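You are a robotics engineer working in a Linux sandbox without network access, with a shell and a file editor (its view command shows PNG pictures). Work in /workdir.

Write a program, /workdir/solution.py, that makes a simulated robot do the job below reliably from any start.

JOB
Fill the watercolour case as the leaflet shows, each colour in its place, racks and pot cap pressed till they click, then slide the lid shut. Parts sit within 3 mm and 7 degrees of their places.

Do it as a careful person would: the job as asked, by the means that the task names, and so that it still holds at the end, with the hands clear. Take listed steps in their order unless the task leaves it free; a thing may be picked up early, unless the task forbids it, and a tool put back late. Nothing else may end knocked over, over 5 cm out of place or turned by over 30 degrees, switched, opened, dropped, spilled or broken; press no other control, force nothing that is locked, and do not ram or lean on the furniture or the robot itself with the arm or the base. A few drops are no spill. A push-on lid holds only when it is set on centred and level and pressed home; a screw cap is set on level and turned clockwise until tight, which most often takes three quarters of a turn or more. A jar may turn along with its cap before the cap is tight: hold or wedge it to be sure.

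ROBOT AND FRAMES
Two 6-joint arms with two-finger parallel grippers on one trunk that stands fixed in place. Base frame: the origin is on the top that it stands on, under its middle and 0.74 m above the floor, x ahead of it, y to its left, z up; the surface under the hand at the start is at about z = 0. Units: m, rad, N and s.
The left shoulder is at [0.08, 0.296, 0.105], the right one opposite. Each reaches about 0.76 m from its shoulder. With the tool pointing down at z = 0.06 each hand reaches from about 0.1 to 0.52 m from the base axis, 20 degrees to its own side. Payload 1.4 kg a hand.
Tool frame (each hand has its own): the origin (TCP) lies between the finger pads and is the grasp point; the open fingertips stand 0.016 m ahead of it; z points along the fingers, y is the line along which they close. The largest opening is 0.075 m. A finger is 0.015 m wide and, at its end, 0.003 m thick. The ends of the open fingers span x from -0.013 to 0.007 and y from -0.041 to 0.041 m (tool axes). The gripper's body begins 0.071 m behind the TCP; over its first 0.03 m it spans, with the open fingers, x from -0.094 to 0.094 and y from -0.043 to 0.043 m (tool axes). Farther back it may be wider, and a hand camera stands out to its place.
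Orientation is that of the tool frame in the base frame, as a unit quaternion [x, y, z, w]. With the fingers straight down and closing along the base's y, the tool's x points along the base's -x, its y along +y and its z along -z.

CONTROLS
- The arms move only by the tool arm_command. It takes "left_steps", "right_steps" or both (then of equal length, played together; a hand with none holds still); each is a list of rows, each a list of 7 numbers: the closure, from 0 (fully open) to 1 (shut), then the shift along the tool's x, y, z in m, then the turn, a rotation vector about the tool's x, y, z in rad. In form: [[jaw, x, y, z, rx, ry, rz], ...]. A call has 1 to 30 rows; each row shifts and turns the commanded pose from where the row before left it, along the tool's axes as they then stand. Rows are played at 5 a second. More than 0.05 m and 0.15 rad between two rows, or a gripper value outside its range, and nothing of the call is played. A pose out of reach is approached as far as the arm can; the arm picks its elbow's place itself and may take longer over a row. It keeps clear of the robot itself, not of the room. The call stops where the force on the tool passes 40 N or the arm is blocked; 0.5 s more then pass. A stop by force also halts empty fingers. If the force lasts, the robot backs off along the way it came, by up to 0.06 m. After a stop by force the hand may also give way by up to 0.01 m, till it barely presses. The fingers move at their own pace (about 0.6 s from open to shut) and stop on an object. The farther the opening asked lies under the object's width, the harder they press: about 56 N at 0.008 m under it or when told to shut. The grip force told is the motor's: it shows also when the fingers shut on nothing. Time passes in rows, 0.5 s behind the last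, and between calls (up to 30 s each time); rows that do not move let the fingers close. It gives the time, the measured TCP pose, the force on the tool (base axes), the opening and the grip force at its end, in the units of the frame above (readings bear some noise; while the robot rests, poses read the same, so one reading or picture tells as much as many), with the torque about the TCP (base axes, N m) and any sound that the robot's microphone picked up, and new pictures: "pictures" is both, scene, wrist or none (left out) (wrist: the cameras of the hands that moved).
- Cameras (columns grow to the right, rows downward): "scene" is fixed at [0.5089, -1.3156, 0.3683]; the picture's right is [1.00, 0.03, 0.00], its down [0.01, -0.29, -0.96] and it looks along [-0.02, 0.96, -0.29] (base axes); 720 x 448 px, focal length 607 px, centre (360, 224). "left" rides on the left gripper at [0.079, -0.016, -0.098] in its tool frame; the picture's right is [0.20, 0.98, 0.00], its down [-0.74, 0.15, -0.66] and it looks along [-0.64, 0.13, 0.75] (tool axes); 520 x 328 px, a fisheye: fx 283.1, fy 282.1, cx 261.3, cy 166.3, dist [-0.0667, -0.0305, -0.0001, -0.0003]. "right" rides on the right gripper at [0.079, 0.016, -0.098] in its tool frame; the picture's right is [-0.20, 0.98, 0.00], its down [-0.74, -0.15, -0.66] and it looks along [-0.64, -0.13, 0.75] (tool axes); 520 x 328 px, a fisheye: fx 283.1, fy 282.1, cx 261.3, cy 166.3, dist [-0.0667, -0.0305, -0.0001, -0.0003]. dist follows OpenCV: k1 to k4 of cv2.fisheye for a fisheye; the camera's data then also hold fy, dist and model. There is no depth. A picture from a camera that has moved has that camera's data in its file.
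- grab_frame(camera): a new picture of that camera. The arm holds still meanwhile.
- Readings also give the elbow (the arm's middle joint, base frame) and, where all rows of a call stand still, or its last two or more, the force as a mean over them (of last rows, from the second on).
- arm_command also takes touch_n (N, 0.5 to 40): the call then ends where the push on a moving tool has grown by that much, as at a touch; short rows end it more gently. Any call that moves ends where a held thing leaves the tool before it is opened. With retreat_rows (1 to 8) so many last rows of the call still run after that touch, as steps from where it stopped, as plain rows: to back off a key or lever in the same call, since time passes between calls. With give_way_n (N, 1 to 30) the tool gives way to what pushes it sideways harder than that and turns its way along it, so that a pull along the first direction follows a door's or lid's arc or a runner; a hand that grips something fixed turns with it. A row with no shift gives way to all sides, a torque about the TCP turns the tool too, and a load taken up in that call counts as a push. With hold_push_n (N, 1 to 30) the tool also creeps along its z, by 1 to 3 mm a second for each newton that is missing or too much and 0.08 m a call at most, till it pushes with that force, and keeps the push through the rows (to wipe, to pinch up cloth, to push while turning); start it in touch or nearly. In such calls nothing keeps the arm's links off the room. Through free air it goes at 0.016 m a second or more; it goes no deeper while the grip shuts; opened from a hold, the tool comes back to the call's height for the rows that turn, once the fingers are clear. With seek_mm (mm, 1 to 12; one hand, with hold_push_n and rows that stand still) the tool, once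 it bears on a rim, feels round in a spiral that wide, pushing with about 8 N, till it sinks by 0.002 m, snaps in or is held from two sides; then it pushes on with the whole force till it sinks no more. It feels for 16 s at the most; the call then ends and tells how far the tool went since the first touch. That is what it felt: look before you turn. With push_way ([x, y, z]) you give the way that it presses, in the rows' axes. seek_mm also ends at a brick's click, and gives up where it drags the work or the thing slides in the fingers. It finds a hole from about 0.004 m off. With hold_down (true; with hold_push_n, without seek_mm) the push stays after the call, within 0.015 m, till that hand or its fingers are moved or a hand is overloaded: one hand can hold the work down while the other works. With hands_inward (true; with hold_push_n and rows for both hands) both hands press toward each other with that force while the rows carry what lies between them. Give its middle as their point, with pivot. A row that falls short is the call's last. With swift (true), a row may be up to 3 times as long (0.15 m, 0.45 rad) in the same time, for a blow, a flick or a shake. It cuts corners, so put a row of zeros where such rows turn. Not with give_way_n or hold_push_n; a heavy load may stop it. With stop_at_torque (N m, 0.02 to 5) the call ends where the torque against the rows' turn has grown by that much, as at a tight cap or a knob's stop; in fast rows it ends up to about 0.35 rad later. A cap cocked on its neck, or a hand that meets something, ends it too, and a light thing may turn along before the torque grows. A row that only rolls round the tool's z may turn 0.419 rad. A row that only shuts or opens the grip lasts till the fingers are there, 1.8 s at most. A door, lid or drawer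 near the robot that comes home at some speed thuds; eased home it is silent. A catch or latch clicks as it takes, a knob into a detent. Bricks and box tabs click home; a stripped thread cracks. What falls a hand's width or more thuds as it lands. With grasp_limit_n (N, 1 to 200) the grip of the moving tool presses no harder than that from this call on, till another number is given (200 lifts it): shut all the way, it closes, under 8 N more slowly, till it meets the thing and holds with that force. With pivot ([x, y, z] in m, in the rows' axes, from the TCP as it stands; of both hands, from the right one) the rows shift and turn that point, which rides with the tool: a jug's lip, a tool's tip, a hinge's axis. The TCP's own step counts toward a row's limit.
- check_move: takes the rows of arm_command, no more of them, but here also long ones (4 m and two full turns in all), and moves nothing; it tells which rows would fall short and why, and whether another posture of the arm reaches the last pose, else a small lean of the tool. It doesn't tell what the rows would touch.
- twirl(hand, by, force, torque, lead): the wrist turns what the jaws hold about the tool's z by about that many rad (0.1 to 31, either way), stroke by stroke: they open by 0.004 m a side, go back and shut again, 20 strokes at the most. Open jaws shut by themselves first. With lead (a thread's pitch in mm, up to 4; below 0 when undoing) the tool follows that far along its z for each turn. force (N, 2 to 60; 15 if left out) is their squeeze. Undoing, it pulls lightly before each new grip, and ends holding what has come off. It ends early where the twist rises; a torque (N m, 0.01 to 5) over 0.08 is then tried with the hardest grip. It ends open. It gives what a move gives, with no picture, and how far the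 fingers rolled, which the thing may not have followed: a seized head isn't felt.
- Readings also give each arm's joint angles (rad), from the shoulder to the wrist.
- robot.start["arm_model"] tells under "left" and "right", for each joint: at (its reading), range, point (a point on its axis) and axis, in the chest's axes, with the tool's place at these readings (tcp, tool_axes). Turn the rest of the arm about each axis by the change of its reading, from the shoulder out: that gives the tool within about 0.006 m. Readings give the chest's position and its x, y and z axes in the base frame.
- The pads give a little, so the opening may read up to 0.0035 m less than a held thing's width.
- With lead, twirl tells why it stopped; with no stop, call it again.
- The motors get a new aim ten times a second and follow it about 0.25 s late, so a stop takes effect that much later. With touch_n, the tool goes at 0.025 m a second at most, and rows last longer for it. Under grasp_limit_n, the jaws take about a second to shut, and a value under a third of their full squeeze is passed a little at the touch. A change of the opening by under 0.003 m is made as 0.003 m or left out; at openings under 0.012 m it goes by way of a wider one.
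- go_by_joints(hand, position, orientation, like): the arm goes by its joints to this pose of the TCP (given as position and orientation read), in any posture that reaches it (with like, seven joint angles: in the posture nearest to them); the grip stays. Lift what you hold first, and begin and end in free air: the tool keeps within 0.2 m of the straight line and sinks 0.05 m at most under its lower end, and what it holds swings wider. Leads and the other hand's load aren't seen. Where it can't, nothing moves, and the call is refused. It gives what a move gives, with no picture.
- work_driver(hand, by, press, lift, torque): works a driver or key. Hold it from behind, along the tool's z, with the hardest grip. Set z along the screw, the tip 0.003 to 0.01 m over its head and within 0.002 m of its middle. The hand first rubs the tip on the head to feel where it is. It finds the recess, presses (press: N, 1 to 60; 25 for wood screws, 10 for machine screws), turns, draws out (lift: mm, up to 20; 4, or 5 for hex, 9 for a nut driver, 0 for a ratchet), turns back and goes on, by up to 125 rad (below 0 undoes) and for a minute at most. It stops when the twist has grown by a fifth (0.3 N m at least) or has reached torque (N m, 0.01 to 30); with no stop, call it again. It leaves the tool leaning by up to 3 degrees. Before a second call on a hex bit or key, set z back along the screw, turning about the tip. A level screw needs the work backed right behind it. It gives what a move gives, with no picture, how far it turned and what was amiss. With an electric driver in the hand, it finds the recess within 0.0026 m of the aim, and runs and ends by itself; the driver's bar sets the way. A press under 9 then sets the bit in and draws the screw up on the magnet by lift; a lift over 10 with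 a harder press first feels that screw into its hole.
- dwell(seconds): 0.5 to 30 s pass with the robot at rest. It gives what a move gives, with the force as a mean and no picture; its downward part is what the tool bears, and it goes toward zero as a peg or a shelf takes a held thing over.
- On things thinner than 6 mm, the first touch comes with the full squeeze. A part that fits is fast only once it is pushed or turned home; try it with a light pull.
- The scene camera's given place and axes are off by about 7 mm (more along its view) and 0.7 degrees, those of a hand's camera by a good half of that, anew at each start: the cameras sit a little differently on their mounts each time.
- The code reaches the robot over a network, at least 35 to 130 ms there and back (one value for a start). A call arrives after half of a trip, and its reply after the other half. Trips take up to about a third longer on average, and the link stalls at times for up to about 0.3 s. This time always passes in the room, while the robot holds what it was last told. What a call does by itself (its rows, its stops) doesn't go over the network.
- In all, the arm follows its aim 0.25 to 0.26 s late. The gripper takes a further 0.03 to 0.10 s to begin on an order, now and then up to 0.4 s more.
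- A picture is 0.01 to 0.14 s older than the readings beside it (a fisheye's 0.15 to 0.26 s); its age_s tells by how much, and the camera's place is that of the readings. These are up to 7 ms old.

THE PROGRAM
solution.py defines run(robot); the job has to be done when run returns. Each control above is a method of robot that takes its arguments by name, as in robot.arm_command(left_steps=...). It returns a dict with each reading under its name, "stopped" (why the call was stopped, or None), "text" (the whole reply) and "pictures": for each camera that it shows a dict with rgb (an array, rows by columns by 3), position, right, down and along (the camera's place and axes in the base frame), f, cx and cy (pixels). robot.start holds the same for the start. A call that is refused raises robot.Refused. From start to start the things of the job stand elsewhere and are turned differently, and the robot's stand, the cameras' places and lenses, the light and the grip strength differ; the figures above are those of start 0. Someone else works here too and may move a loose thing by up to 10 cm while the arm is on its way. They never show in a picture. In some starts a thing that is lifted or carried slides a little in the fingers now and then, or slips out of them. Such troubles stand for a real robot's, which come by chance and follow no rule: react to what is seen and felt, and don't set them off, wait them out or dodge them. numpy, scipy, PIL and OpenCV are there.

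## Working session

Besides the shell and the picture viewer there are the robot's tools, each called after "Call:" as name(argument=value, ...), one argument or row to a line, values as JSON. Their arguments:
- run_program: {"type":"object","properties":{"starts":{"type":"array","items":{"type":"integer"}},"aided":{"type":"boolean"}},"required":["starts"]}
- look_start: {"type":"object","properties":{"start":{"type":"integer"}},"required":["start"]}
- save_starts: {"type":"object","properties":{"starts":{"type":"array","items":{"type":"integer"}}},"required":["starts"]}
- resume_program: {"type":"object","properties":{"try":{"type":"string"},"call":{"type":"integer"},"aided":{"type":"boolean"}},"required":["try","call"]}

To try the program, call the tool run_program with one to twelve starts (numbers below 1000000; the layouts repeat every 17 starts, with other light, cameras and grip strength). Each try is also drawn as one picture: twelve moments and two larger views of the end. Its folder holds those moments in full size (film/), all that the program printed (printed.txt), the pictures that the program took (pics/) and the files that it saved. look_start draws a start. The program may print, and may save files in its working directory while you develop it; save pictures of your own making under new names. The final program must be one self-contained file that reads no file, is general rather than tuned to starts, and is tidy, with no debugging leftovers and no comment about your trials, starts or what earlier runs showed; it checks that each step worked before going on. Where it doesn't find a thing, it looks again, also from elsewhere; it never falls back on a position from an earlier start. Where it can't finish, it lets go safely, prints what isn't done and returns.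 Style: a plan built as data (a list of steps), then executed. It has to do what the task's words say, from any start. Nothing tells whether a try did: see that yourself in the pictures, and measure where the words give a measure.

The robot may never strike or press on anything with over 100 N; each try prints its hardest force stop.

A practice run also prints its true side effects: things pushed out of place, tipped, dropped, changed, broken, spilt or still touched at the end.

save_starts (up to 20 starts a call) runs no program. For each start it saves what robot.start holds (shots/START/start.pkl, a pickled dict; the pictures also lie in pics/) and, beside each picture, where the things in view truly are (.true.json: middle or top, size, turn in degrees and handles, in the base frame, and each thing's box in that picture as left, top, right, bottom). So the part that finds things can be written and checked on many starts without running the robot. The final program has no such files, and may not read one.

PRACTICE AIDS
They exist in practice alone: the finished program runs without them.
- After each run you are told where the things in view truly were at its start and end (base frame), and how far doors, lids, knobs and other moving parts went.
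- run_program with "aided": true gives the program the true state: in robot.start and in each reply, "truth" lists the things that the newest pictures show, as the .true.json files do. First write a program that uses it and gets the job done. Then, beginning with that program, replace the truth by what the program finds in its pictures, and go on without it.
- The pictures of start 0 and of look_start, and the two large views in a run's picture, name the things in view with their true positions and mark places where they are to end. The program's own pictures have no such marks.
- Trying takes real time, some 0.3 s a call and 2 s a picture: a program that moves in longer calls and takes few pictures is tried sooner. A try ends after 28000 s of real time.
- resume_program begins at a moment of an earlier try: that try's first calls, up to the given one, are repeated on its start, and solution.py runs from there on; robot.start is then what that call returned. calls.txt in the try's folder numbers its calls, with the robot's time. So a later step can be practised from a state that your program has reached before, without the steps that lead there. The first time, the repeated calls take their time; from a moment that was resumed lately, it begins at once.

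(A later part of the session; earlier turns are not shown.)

```bash
cd /workdir && cat > /tmp/e.py <<'E'
from ed import *
sub('src/l_worker.py','''            if (move is None or move.cost > AWKWARD + 2.5 * (part.kind.round + move.grasp.by_rim)) and self.bring_nearer(part):
                continue
''','''            if (move is None or awkward(room, part, move)) and self.bring_nearer(part):
                continue
''')
sub('src/j_grasps.py','''def farthest_move(room''','''def awkward(room, part, move):
    """Whether a part had better be drawn nearer than taken by a move. Just behind a board, a cup's rim can't be hooked."""
    if move.grasp.by_rim and not room.boards[1].covers(part, part.kind.half[0] - 0.0055) and room.boards[1].covers(part, 0.06):
        return True
    return move.cost > AWKWARD + 2.5 * (part.kind.round + move.grasp.by_rim)


def farthest_move(room''')
sub('src/k_handler.py','board.covers(part, 0.04) or cost_of','board.covers(part, 0.06) or cost_of')
E
python3 /tmp/e.py; ./build.sh; head -14 runs/079_start239/notes.txt | cut -c1-260; python3 - <<'E'
import pickle,numpy as np
L=pickle.load(open('runs/079_start239/log.pkl','rb'))['log']
for c,n,k,r in L[:16]:
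    if n!='grab_frame': print(c,n,np.round(r['left_joint angles'],2),r['left_position'],r['left_contact_force'],r.get('stopped') and 'STOP')
E
sed -n 1,34p src/h_survey.py
```

```text
0 STEP look over the bench s0 0s
5   >> the left forearm leant on something, up to 24 N | stops so far: 1 | stopped in row 18 (left hand): the arm was blocked; the commanded pose is now the measured one
5 EXC 
5 TROUBLE look over the bench the left arm was held up: stopped in row 18 (left hand): the arm was blocked; the commanded pose is now the measured one t0 4s
5 STEP look over the bench None
7   >> the left forearm leant on something, up to 4 N | stops so far: 1
8   >> stops so far: 1
9   >> stops so far: 1
10   >> the left forearm leant on something, up to 15 N | stops so far: 2 | stopped in row 3 (left hand): the arm was blocked; the commanded pose is now the measured one
10 EXC 
10 TROUBLE look over the bench the left arm was held up: stopped in row 3 (left hand): the arm was blocked; the commanded pose is now the measured one t1 6s
10 STEP look over the bench None
12   >> stops so far: 2
13   >> stops so far: 2
2 go_by_joints [0.2  0.07 0.   1.75 1.33 1.56 0.18] [0.2988, 0.2414, 0.1255] [0.0, -0.6, -1.2] None
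3 go_by_joints [0.2  0.07 0.   1.75 1.33 1.56 0.18] [0.2988, 0.2414, 0.1255] [-0.4, 0.6, 0.3] None
4 go_by_joints [0.2  0.07 0.   1.75 1.33 1.56 0.18] [0.2988, 0.2413, 0.1255] [-0.2, -0.8, 0.2] None
5 arm_command [-0.69 -0.51  0.    1.95  1.31  1.57  0.07] [0.1996, 0.4106, 0.1885] [-0.4, -0.9, -0.9] STOP
7 go_by_joints [-0.68 -0.51  0.    1.95  1.31  1.57  0.08] [0.2002, 0.4094, 0.1886] [0.6, -1.0, 0.1] None
8 go_by_joints [-0.69 -0.51  0.    1.95  1.31  1.57  0.08] [0.2, 0.4096, 0.1886] [1.5, -0.4, -0.1] None
9 go_by_joints [-0.69 -0.51  0.    1.95  1.31  1.57  0.08] [0.2, 0.4096, 0.1886] [0.5, -0.7, 0.2] None
10 arm_command [-0.72 -0.51  0.    1.94  1.32  1.57  0.07] [0.1936, 0.414, 0.1892] [-1.1, 0.1, 0.0] STOP
12 go_by_joints [-0.72 -0.51  0.    1.94  1.32  1.57  0.07] [0.1935, 0.414, 0.1892] [0.3, 0.1, 0.0] None
13 go_by_joints [-0.72 -0.51  0.    1.94  1.32  1.57  0.07] [0.1935, 0.414, 0.1892] [-0.3, -0.3, -0.3] None
14 go_by_joints [-0.72 -0.51  0.    1.94  1.32  1.57  0.07] [0.1935, 0.414, 0.1892] [0.6, 0.2, 0.2] None
15 arm_command [-0.79 -0.51  0.    1.93  1.34  1.58  0.05] [0.1832, 0.4229, 0.1915] [-2.6, 0.8, 0.7] STOP


# ---------------------------------------------------------------- looking over the bench

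VIEWPOINTS = np.array([posture(*place) + (yaw * DEG, 0, 0, 0, 0, roll * DEG)
                       for place in ((0.16, 0.16, 5), (0.28, 0.17, 8), (0.40, 0.17, 12), (0.48, 0.17, 27), (0.55, 0.15, 38))
                       for yaw in range(-140, 141, 10) for roll in (0, 80, -80)])


def scan(room, arm, points, least, gaps=None):
    """Take pictures until one more would show fewer than least points that need it."""
    choices = VIEWPOINTS + room.random.uniform(-1, 1, VIEWPOINTS.shape) * (0.08, 0, 0, 0, 0.12, 0.15)
    choices = choices[room.clearance(arm, choices, FULL_GAP, arm.load) > HEADROOM]
    shown, probe = [], arm.probe
    for q in choices:
        probe.T = forward(arm.root, q) @ arm.mount
        rays, seen = probe.eye - points, probe.sees(probe.project(points), probe.blocked | probe.cover_balls(room.bodies(arm, q)))
        if room.case is not None:
            seen &= ~room.behind_walls(points, probe.eye)
        shown.append(seen * ramp(norm(rays), 0.46, 0.38) * ramp(unit(rays)[:, 2], 0.55, 0.68))
    need, shown, chosen, views = np.ones(len(points)), np.array(shown), [], []
    while np.minimum(shown, need).sum(1).max() >= least:
        best = np.minimum(shown, need).sum(1).argmax()
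        chosen.append(best)
        need, shown[best] = np.maximum(need - 0.75 * shown[best], 0), 0
    while chosen:
        chosen.sort(key=lambda k: np.abs((choices[k] - arm.q) * (2, 1, 1, 1, 1, 0.7)).max())
        arm.opening = gaps[len(views) % len(gaps)] if gaps else arm.opening
        with suppress(Shortfall):
            room.travel(arm, choices[chosen.pop(0)], still=2)
            views.append(room.look(arm))
    return views
```

View /workdir/runs/079_start239/film.png

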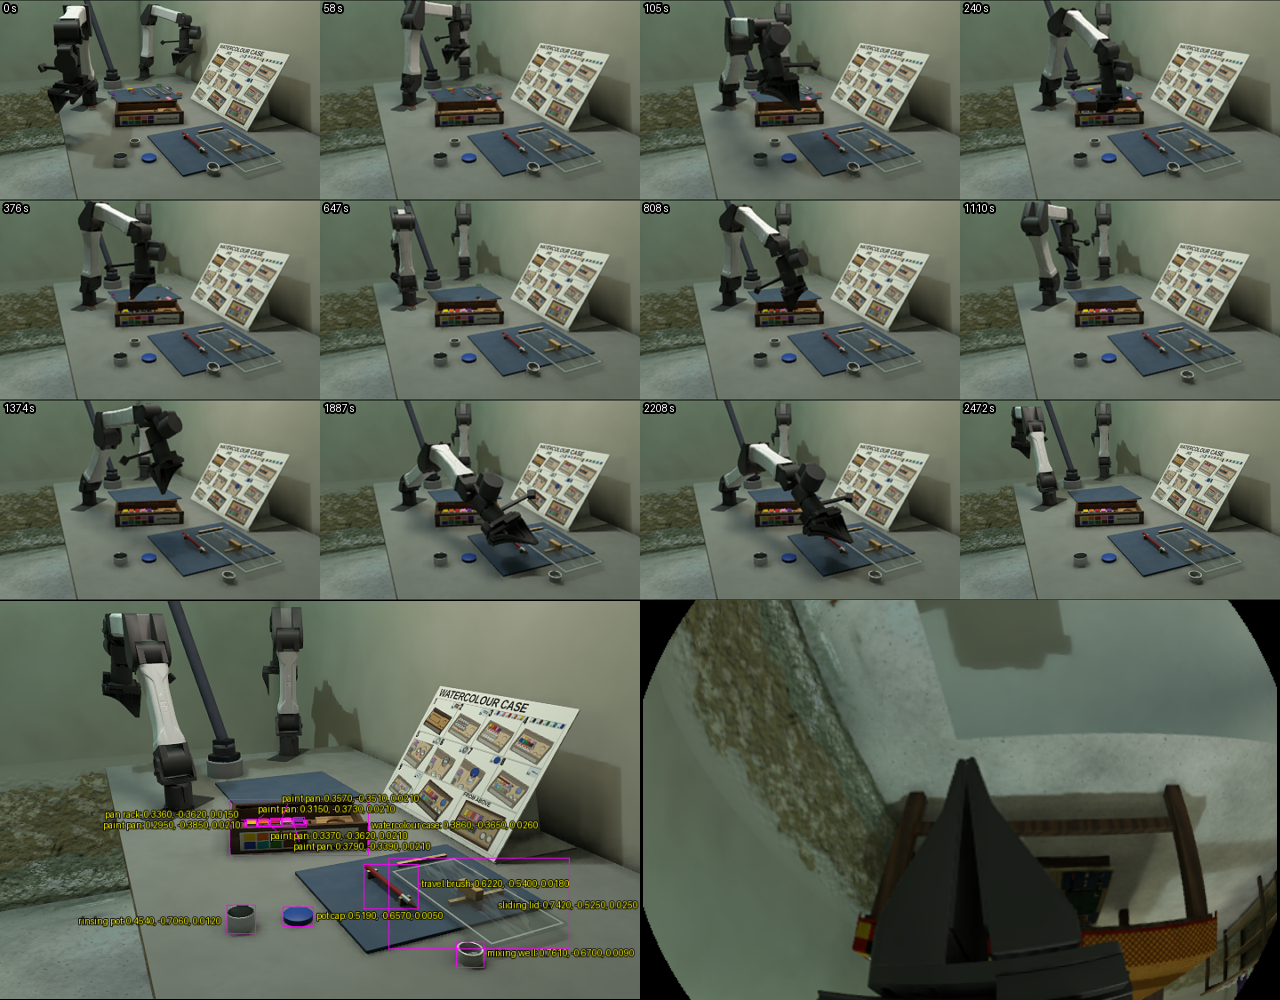

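```bash
cd /workdir && ls src && wc -l src/* && W=170 ./ev.sh 079_start239 0 40 | head -50
```

```text
a_geometry.py
b_vision.py
c_scene.py
d_arm.py
e_calibration.py
f_parts.py
g_room.py
h_survey.py
i_find.py
j_grasps.py
j_slides.py
k_handler.py
l_worker.py
m_plan.py
   261 src/a_geometry.py
   433 src/b_vision.py
   144 src/c_scene.py
   258 src/d_arm.py
    85 src/e_calibration.py
   195 src/f_parts.py
   224 src/g_room.py
   113 src/h_survey.py
   159 src/i_find.py
   223 src/j_grasps.py
   174 src/j_slides.py
   523 src/k_handler.py
   438 src/l_worker.py
    52 src/m_plan.py
  3282 total
0 STEP look over the bench s0 0s
5 TROUBLE look over the bench the left arm was held up: stopped in row 18 (left hand): the arm was blocked; the commanded pose is now the measured one t0 4s
5 STEP look over the bench
10 TROUBLE look over the bench the left arm was held up: stopped in row 3 (left hand): the arm was blocked; the commanded pose is now the measured one t1 6s
10 STEP look over the bench
15 TROUBLE look over the bench the left arm was held up: stopped in row 3 (left hand): the arm was blocked; the commanded pose is now the measured one t2 9s
15 STEP look over the bench
20 TROUBLE look over the bench the left arm was held up: stopped in row 3 (left hand): the arm was blocked; the commanded pose is now the measured one t3 12s
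20 STEP look over the bench
```

```bash
cd /workdir && cat src/g_room.py src/h_survey.py
```

```text
# ---------------------------------------------------------------- the room and ways through it

WALL = 0.17
SLATS = [((13, y - 4, 0), (113, y + 4, 14)) for y in (75, -75)]
BRUSH_RESTS = [((-57, y - 3, 0), (-39, y + 3, 13.5)) for y in (55, -48)]
PRONGS = [((x - 2, y - 3, 0), (x + 2, y + 3, 20)) for x in (-55, -41) for y in (55, -48)]
FORKS = [((x - 3, -7.5, 0), (x + 3, 7.5, 34)) for x in (-110, 26.5)]
UPRIGHT, FOLDED, TUCKED = np.array([[0, -0.15, 1.7, 1.3, 0, 0], [0, -0.75, 2.15, 1.2, 0, 0], [0, -0.72, 1.2, 1.4, 0, 0]])
HEADROOM = 0.02


def moved(arm, q, way):
    """Angles near q that shift the tool by about a way."""
    J = jacobian(arm.root, q, forward(arm.root, q)[:3, 3]) * np.array([1, 1, 1, 0.15, 0.15, 0.15])[:, None]
    q = q + J.T @ np.linalg.solve(J @ J.T + 0.0005 * np.eye(6), np.r_[way, 0, 0, 0])
    return np.clip(q, JOINT_LOW + arm.bend(q) + 0.02, JOINT_HIGH + arm.bend(q) - 0.02)


class Room:
    """What is known to stand where, and how clear of it an arm stays."""

    def __init__(self, arms, bench):
        self.arms, self.bench = arms, bench
        self.leaflet, self.leaflet_doubt = bench, (0.035, 0.15)
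        self.wall = WALL - 0.02     # till the bench has been measured
        self.boards, self.case, self.parts = [], None, []
        self.mishaps = []       # the tool's poses at troubles, to be shunned
        self.phantoms = []      # the kinds and places of parts that a close look didn't find
        self.lost = []          # parts as they were last seen, that haven't turned up since
        self.carried = []       # parts that have been in a hand
        self.random = np.random.default_rng(0)

    def other(self, arm):
        return self.arms[1 - self.arms.index(arm)]

    def bodies(self, arm, q):
        """Balls round the parts of the robot that may stand in the way of an arm's camera."""
        return np.vstack([MAST_BALLS, arm_balls(arm.root, q)[0], self.other(arm).balls()])

    def look(self, arm):
        return arm.look(self.bodies(arm, arm.q))

    def put_case(self, T):
        self.case.T = level(T)
        for part in self.parts:
            if part.seat is not None:
                part.T = self.case.T @ part.seat

    def missing(self, kind):
        return kind.count - sum(part.kind is kind for part in self.parts)

    def vacant(self, part):
        """Whether a part could be where it seems to be, and not in another one or in a wall of the case."""
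        others = [other for other in self.parts if other.kind is not LID_KIND
                  and not (other.kind is HOLDERS.get(part.kind) and other.seat is not None)]
        balls = placed(inv(self.case.T) @ part.T, part.kind.balls)
        depth = max((balls[:, 3] - box_distance(balls[:, :3], *MM * np.array(wall))).max() for wall in CASE_WALLS[:4])
        return depth < 0.0035 and not any(part.overlaps(other) for other in others)

    def bears(self, part):
        """Whether a part in the case lies on something, and not in a seated pan."""
        points = apply(part.T, part.kind.surface)
        gaps = [box_distance(apply(inv(pan.T), points) - pan.kind.middle, -pan.kind.half, pan.kind.half).min()
                for pan in self.parts if pan.kind is PAN_KIND and pan.seat is not None]
        return min(gaps, default=0) > -0.0035 and (points[:, 2] - self.support(points, 0.003)).min() < 0.006

    def name_paints(self):
        for pan, name in match_paints(self.parts)[0].items():
            pan.colour = name

    def behind_walls(self, points, eye):
        return behind(apply(inv(self.case.T), points), apply(inv(self.case.T), eye), CASE_WALLS[:4])

    def ground(self, points, soft=0.001, grow=0.0):
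        """The height of the table or board under points."""
        half = MM * np.array(BOARD_SIZE) + grow
        beside = [box_distance(apply(inv(board.T), points)[..., :2], -half, half) for board in self.boards]
        return MM * BOARD_HEIGHT * ramp(np.min(beside, 0), soft, -soft)

    def furniture(self):
        """The boards and the case as boxes: a pose, and a low and a high corner in mm."""
        if self.case is None:
            return [(self.bench, (-600, -750, 0), (0, 750, CASE_HEIGHT))]
        return ([(board.T, *board.kind.boxes[0]) for board in self.boards]
                + [(self.boards[1].T, *box) for box in SLATS + BRUSH_RESTS]
                + [(self.case.T, *box) for box in CASE_WALLS + FORKS])

    def boxes(self, skip=()):
        prongs = [(board.T, *box) for board in self.boards[1:] for box in PRONGS]
        return self.furniture() + prongs + [(part.T, *box) for part in self.parts if part not in skip for box in part.kind.boxes]

    def support(self, points, grow):
        """The height of what lies under points, loose parts aside, with each thing grown a little."""
        heights = np.zeros(len(points))
        for T, low, high in self.furniture() + [(part.T, *part.kind.boxes[0]) for part in self.parts if part.seat is not None]:
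            over = box_distance(apply(inv(T), points)[:, :2], MM * np.array(low[:2]), MM * np.array(high[:2])) < grow
            heights[over] = np.maximum(heights[over], T[2, 3] + MM * high[2])
        return heights

    def settled(self, kind, T, grow=0.0):
        """The pose in which a part comes to rest if let down from the level pose T."""
        points = apply(T, kind.surface)
        points = points[points[:, 2] < points[:, 2].min() + 0.0008]
        support = self.support(points, grow)
        middle, slope = apply(T, kind.middle), np.zeros(2)
        for step in (0.07, 0.012, 0.002):
            slopes = slope + step * np.c_[(*combinations(around(6, 1), around(6, 1)),)]
            lifts = (support - points[:, 2] - slopes @ (points - middle)[:, :2].T).max(1)
            best = (lifts + 0.0005 * norm(slopes)).argmin()
            slope = slopes[best]
        return pose(middle + lifts[best] * UP) @ rot((slope[1], -slope[0], 0)) @ pose(-middle) @ T

    def low_gap(self, balls, boxes):
        """The gap between balls and the table with these boxes on it, as far as it is small."""
        gaps = balls[..., 2] - balls[..., 3]
        low = gaps < MM * CASE_HEIGHT + 2 * HEADROOM
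        near, least = balls[low], gaps[low]
        for T, *corners in boxes if len(near) else ():
            corners = MM * np.array(corners)
            centre, size = apply(T, corners.mean(0)), norm(corners[1] - corners[0]) / 2 + 2 * HEADROOM
            close = norm(near[:, :2] - centre[:2]) - near[:, 3] < size
            gap = box_distance(apply(inv(T), near[close, :3]), *corners) - near[close, 3]
            least[close] = np.minimum(least[close], gap)
        gaps[low] = least
        return gaps.min(-1)

    def plan_gap(self, poses, outline, boxes):
        """Seen from above, how far an outline at each pose stays from boxes, the robot, the leaflet and the table's edge."""
        depth, width = np.array(self.leaflet_doubt) / MM
        boxes = boxes + [(pose(arm.root), *upright(*FOOT / MM)) for arm in self.arms] + [(np.eye(4), *upright(70, 70, 0))]
        boxes.append((self.leaflet, (-depth, -LEAFLET_WIDTH - width, 0), (300, LEAFLET_WIDTH + width, 0)))
        gaps, size = np.full(len(poses), 2 * HEADROOM), norm(outline).max() + 2 * HEADROOM
        for T, low, high, sign in [(*box, 1) for box in boxes] + [(self.bench, (-570, -700), (WALL / MM, 700), -1)]:
            def gap(points):
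                return sign * box_distance(points[..., :2], MM * np.array(low[:2]), MM * np.array(high[:2]))
            near = (gaps > -0.03) & (gap(apply(inv(T), poses[:, :3, 3])) < size)
            gaps[near] = np.minimum(gaps[near], in_batches(lambda some: gap(apply(inv(T) @ some, outline)).min(-1), poses[near], 1000))
        return gaps

    def high_gap(self, balls):
        """The gap between balls and the leaflet, the wall and the camera mast."""
        x, y, z = np.moveaxis(apply(inv(self.leaflet), balls[..., :3]), -1, 0)
        (back, top), (depth, width) = MM * np.array(LEAFLET_TOP), self.leaflet_doubt
        leaflet = np.max([(z * back - x * top) / np.hypot(back, top) - depth, np.abs(y) - MM * LEAFLET_WIDTH - width, z - top - depth], 0)
        wall = self.wall - apply(inv(self.bench), balls[..., :3])[..., 0]
        return np.minimum((np.minimum(leaflet, wall) - balls[..., 3]).min(-1), ball_gap(balls, MAST_BALLS))

    def clearance(self, arm, q, gap, load=None, boxes=None, planning=False):
        """How clear of everything an arm is at each of the angles q, with load as balls in the tool frame."""
        upper, fore, tool = arm_balls(arm.root, q)
        balls = hand_balls(arm.side, gap) if load is None else np.vstack([load, hand_balls(arm.side, gap)])
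        hand = placed(tool, balls)
        whole = np.concatenate([hand[..., ::2, :], hand[..., -1:, :], fore, upper[..., 3:, :]], -2)
        other = self.other(arm)
        other = other.outline(self.parked(other) if planning else other.q)
        return np.min([self.low_gap(np.concatenate([hand, fore[..., -2:, :]], -2), self.boxes([arm.held]) if boxes is None else boxes),
                       self.high_gap(whole), ball_gap(whole, other) - 0.035,
                       2 * arm.self_gap(q, gap), 0.7 * arm.slack(q)], 0)

    def way_out(self, arm, q, length):
        """The shift of the tool, upward or aslant, that gets an arm clearest from some angles."""
        ways = length * unit(UP + np.vstack([0 * UP, *apply(rot_z(np.arange(8) * np.pi / 4), np.outer((0.5, 1.2), (1, 0, 0)))]))
        paths = np.array([np.linspace(q, moved(arm, q, way), 7) for way in ways])
        gaps = np.minimum(self.clearance(arm, paths, arm.gap, arm.load), np.linspace(0.004, 0.03, 7))
        return ways[(gaps.mean(1) + 0.008 * ways[:, 2] / length).argmax()]

    def route(self, arm, goal):
        """Angles that lead to goal with headroom, which is less only near the ends; short steps where it is small."""
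        start, random = arm.q, self.random
        gap = max(arm.gap, arm.opening)
        boxes = self.boxes([arm.held]) + [(self.bench, (-600, -750, 0), (0, 750, CASE_HEIGHT - 15))]    # the case may be anywhere

        def paced(vias):
            path = [start, *vias, goal]
            legs = [np.linspace(a, b, 3 + int(40 * np.abs(a - b) @ (0.7, 0.6, 0.5, 0.3, 0.3, 0.15))) for a, b in zip(path, path[1:])]
            q = np.vstack(legs)
            if arm.slack(q).min() < min(0.01, arm.slack(start)):
                return None
            gaps = self.clearance(arm, q, gap, arm.load, boxes)
            needed = [gaps[end] - 0.002 + 0.03 * np.abs(q - q[end]).max(1) for end in (0, -1)]
            if np.any(gaps < np.minimum(np.min(needed, 0), HEADROOM)):
                return None
            poses = forward(arm.root, q)
            steps = between(poses[:-1], poses[1:])
            lengths = np.max([norm(steps[:, :3]), 0.3 * norm(steps[:, 3:]), 0.3 * np.abs(np.diff(q, axis=0)).max(1)], 0)
            rows = np.r_[0, np.cumsum(lengths / np.clip(0.8 * gaps[1:], 0.01, 0.037))]
            return np.transpose([np.interp(np.linspace(0, rows[-1], int(rows[-1]) + 2)[1:], rows, angles) for angles in q.T])

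        def folded(q, like):
            return np.r_[q[0], like[1:5], q[5]]

        tries = [[]]
        for way in [height * UP for height in (0.02, 0.045, 0.08, 0.13)] + [self.way_out(arm, start, 0.05)]:
            a, b = moved(arm, start, way), moved(arm, goal, way)
            tries += [[a], [b], [a, b]]
        ends = [(start, goal), [moved(arm, q, self.way_out(arm, q, 0.06)) for q in (start, goal)]]
        for like in (posture(0.3, 0.17, 8), posture(0.17, 0.16, 5), FOLDED, TUCKED):
            for first, last in ends:
                a, b = folded(first, like), folded(last, like)
                tries += [[first, *vias, last] for vias in ([a], [b], [a, b])]
        for count in [1] * 30 + [2] * 120 + [3] * 60:
            yaws = np.sort(random.uniform(min(start[0], goal[0]) - 0.6, max(start[0], goal[0]) + 0.6, count))
            first, last = ends[random.integers(2)]
            tries.append([first, *(np.r_[yaw, random.choice([FOLDED, TUCKED, posture(random.uniform(0.16, 0.4), 0.17, 8)])[1:5],
                                         random.choice([start[5], goal[5], random.uniform(-2, 2)])]
                                   for yaw in yaws[::1 if goal[0] > start[0] else -1]), last])
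        for vias in tries:
            if (path := paced(vias)) is not None:
                return path
        raise Shortfall(f"the {arm.name} arm has no free way")

    def travel(self, arm, goal, **options):
        for last_try in (False, False, True):
            with suppress(() if last_try else Shortfall):
                arm.sync()
                return arm.follow(self.route(arm, goal), **options)

    def parked(self, arm):
        """The angles that turn an arm away from the other one, folded over its base if there is little room."""
        yaws = np.outer(arm.side * np.array([1.5, 1.8, 2.1, 2.4, 1.1, 0.7, 0.3, 0, -0.4, -0.8]), np.eye(6)[0])
        goals = np.vstack([UPRIGHT + yaws[:5], TUCKED + yaws])
        return goals[np.argmax([min(self.high_gap(arm.outline(q)), 4 * HEADROOM) + 0.05 * q[1] for q in goals])]


# ---------------------------------------------------------------- looking over the bench

VIEWPOINTS = np.array([posture(*place) + (yaw * DEG, 0, 0, 0, 0, roll * DEG)
                       for place in ((0.16, 0.16, 5), (0.28, 0.17, 8), (0.40, 0.17, 12), (0.48, 0.17, 27), (0.55, 0.15, 38))
                       for yaw in range(-140, 141, 10) for roll in (0, 80, -80)])


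def scan(room, arm, points, least, gaps=None):
    """Take pictures until one more would show fewer than least points that need it."""
    choices = VIEWPOINTS + room.random.uniform(-1, 1, VIEWPOINTS.shape) * (0.08, 0, 0, 0, 0.12, 0.15)
    choices = choices[room.clearance(arm, choices, FULL_GAP, arm.load) > HEADROOM]
    shown, probe = [], arm.probe
    for q in choices:
        probe.T = forward(arm.root, q) @ arm.mount
        rays, seen = probe.eye - points, probe.sees(probe.project(points), probe.blocked | probe.cover_balls(room.bodies(arm, q)))
        if room.case is not None:
            seen &= ~room.behind_walls(points, probe.eye)
        shown.append(seen * ramp(norm(rays), 0.46, 0.38) * ramp(unit(rays)[:, 2], 0.55, 0.68))
    need, shown, chosen, views = np.ones(len(points)), np.array(shown), [], []
    while np.minimum(shown, need).sum(1).max() >= least:
        best = np.minimum(shown, need).sum(1).argmax()
        chosen.append(best)
        need, shown[best] = np.maximum(need - 0.75 * shown[best], 0), 0
    while chosen:
        chosen.sort(key=lambda k: np.abs((choices[k] - arm.q) * (2, 1, 1, 1, 1, 0.7)).max())
        arm.opening = gaps[len(views) % len(gaps)] if gaps else arm.opening
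        with suppress(Shortfall):
            room.travel(arm, choices[chosen.pop(0)], still=2)
            views.append(room.look(arm))
    return views


def bench_points(room, whole=False):
    """Points all over the part of the table where things are laid out, or over the whole of it."""
    x, y = combinations(np.arange(-0.57, 0.16, 0.03), np.arange(-0.69, 0.7, 0.03))
    usual = (x > -0.55) & (x < 0.05) & (np.abs(y) < 0.52)
    points = apply(room.bench, np.c_[x, y, 0.01 + 0 * x])[((x < -0.01) | (np.abs(y) > 0.22)) & (usual | whole)]
    reach = np.min([norm(points[:, :2] - arm.root[:2]) for arm in room.arms], 0)
    return points[(reach > 0.06) & (reach < 0.8) & (norm(points[:, :2]) > 0.07)]


def showing(views, point, least=0.0):
    """The views that show a point, the best first."""
    return sorted((view for view in views if worth(view, point) > least), key=lambda view: -worth(view, point))


def calibrate(room, views):
    """Work out the arms' errors and where the boards, the case and the leaflet stand."""
    calibration = Calibration(room.arms)
    room.boards = [Part(BOARD_KIND, room.bench @ place) for place in BOARD_PLACES]

    def refine(landmarks, *passes):
        for coarse in passes:
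            for view in views:
                view.arm.locate(view)
                for landmark in landmarks:
                    calibration.sight(view, landmark, coarse)
            calibration.solve(5)
        for view in views:
            view.arm.locate(view)
            view.arm.mask(view)

    for arm in room.arms:
        own = [view for view in views if view.arm is arm]
        if own:
            arm.gain = grey_gain(np.vstack([view.rgb for view in own]), np.vstack([~view.blocked for view in own]))
        for view in own[:6]:
            arm.locate(view)
            calibration.sight(view, None)
            calibration.solve(1)
    refine([])
    near, far = sorted(room.boards, key=lambda board: -sum(worth(view, board.middle) for view in views))
    case = Part(CASE_KIND, room.bench @ shift(-0.25))
    for thing, reach, turn in ((near, 0.1, 5), (case, 0.25, 90), (far, 0.12, 5)):
        thing.T = find_box(views, room.bench, thing.kind, thing.T, reach, turn)
        if thing.T is None:
            raise Trouble(f"the {thing.kind.name} was not found")
        calibration.add(thing, (0.04, 0.04, 0.1) if thing is near else (0.02, 0.02, 0.1))
        refine(calibration.landmarks, True, True)
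    room.case = case
    case.T = calibration.guesses[1] = open_end(case.T, views)
    refine(calibration.landmarks, False, False)
    T = find_leaflet(views, room.bench)
    if T is not None:
        room.leaflet, room.leaflet_doubt = T, (0.005, 0.005)
        room.bench, room.wall = T @ shift(y=(inv(T) @ room.bench)[1, 3]), WALL


def open_end(T, views):
    """Of a pose of the case and the same turned end for end, the one that fits the pictures."""
    def agreement(T):
        fits = [fit(view, case_wire, T, (0.003,) * 3 + (0.01,) * 3) for view in showing(views, T[:3, 3])[:5]]
        return sum(found.score * found.count for found in fits)
    return max(T, T @ rot_z(np.pi), key=agreement)


def relocate(room, thing, views):
    """The pose of the case or of a board that may have been moved."""
    kind = thing.kind
    T = find_box(views, room.bench, kind, thing.T, *(0.2, 90) if kind is CASE_KIND else (0.1, 25))
    if T is None:
        raise Trouble(f"the {kind.name} was not found")
    for wire, doubt, reaches in ((kind.outline, 0.01, (24, 14, 8, 5)), (kind.wire, 0.003, (6, 4, 2.5))):
        for view in showing(views, T[:3, 3])[:4][::-1]:
            found = fit(view, wire, T, (doubt, doubt, 0.002, 0.01, 0.01, 6 * doubt), reaches)
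            note("relocate %.2f n %d" % (found.score, found.count), between(T, found.T))
            if found.score > 0.4 and abs(found.T[2, 3]) < 0.01:
                T = level(found.T)
        if kind is CASE_KIND and wire is kind.outline:
            T = open_end(T, views)
    return T
```

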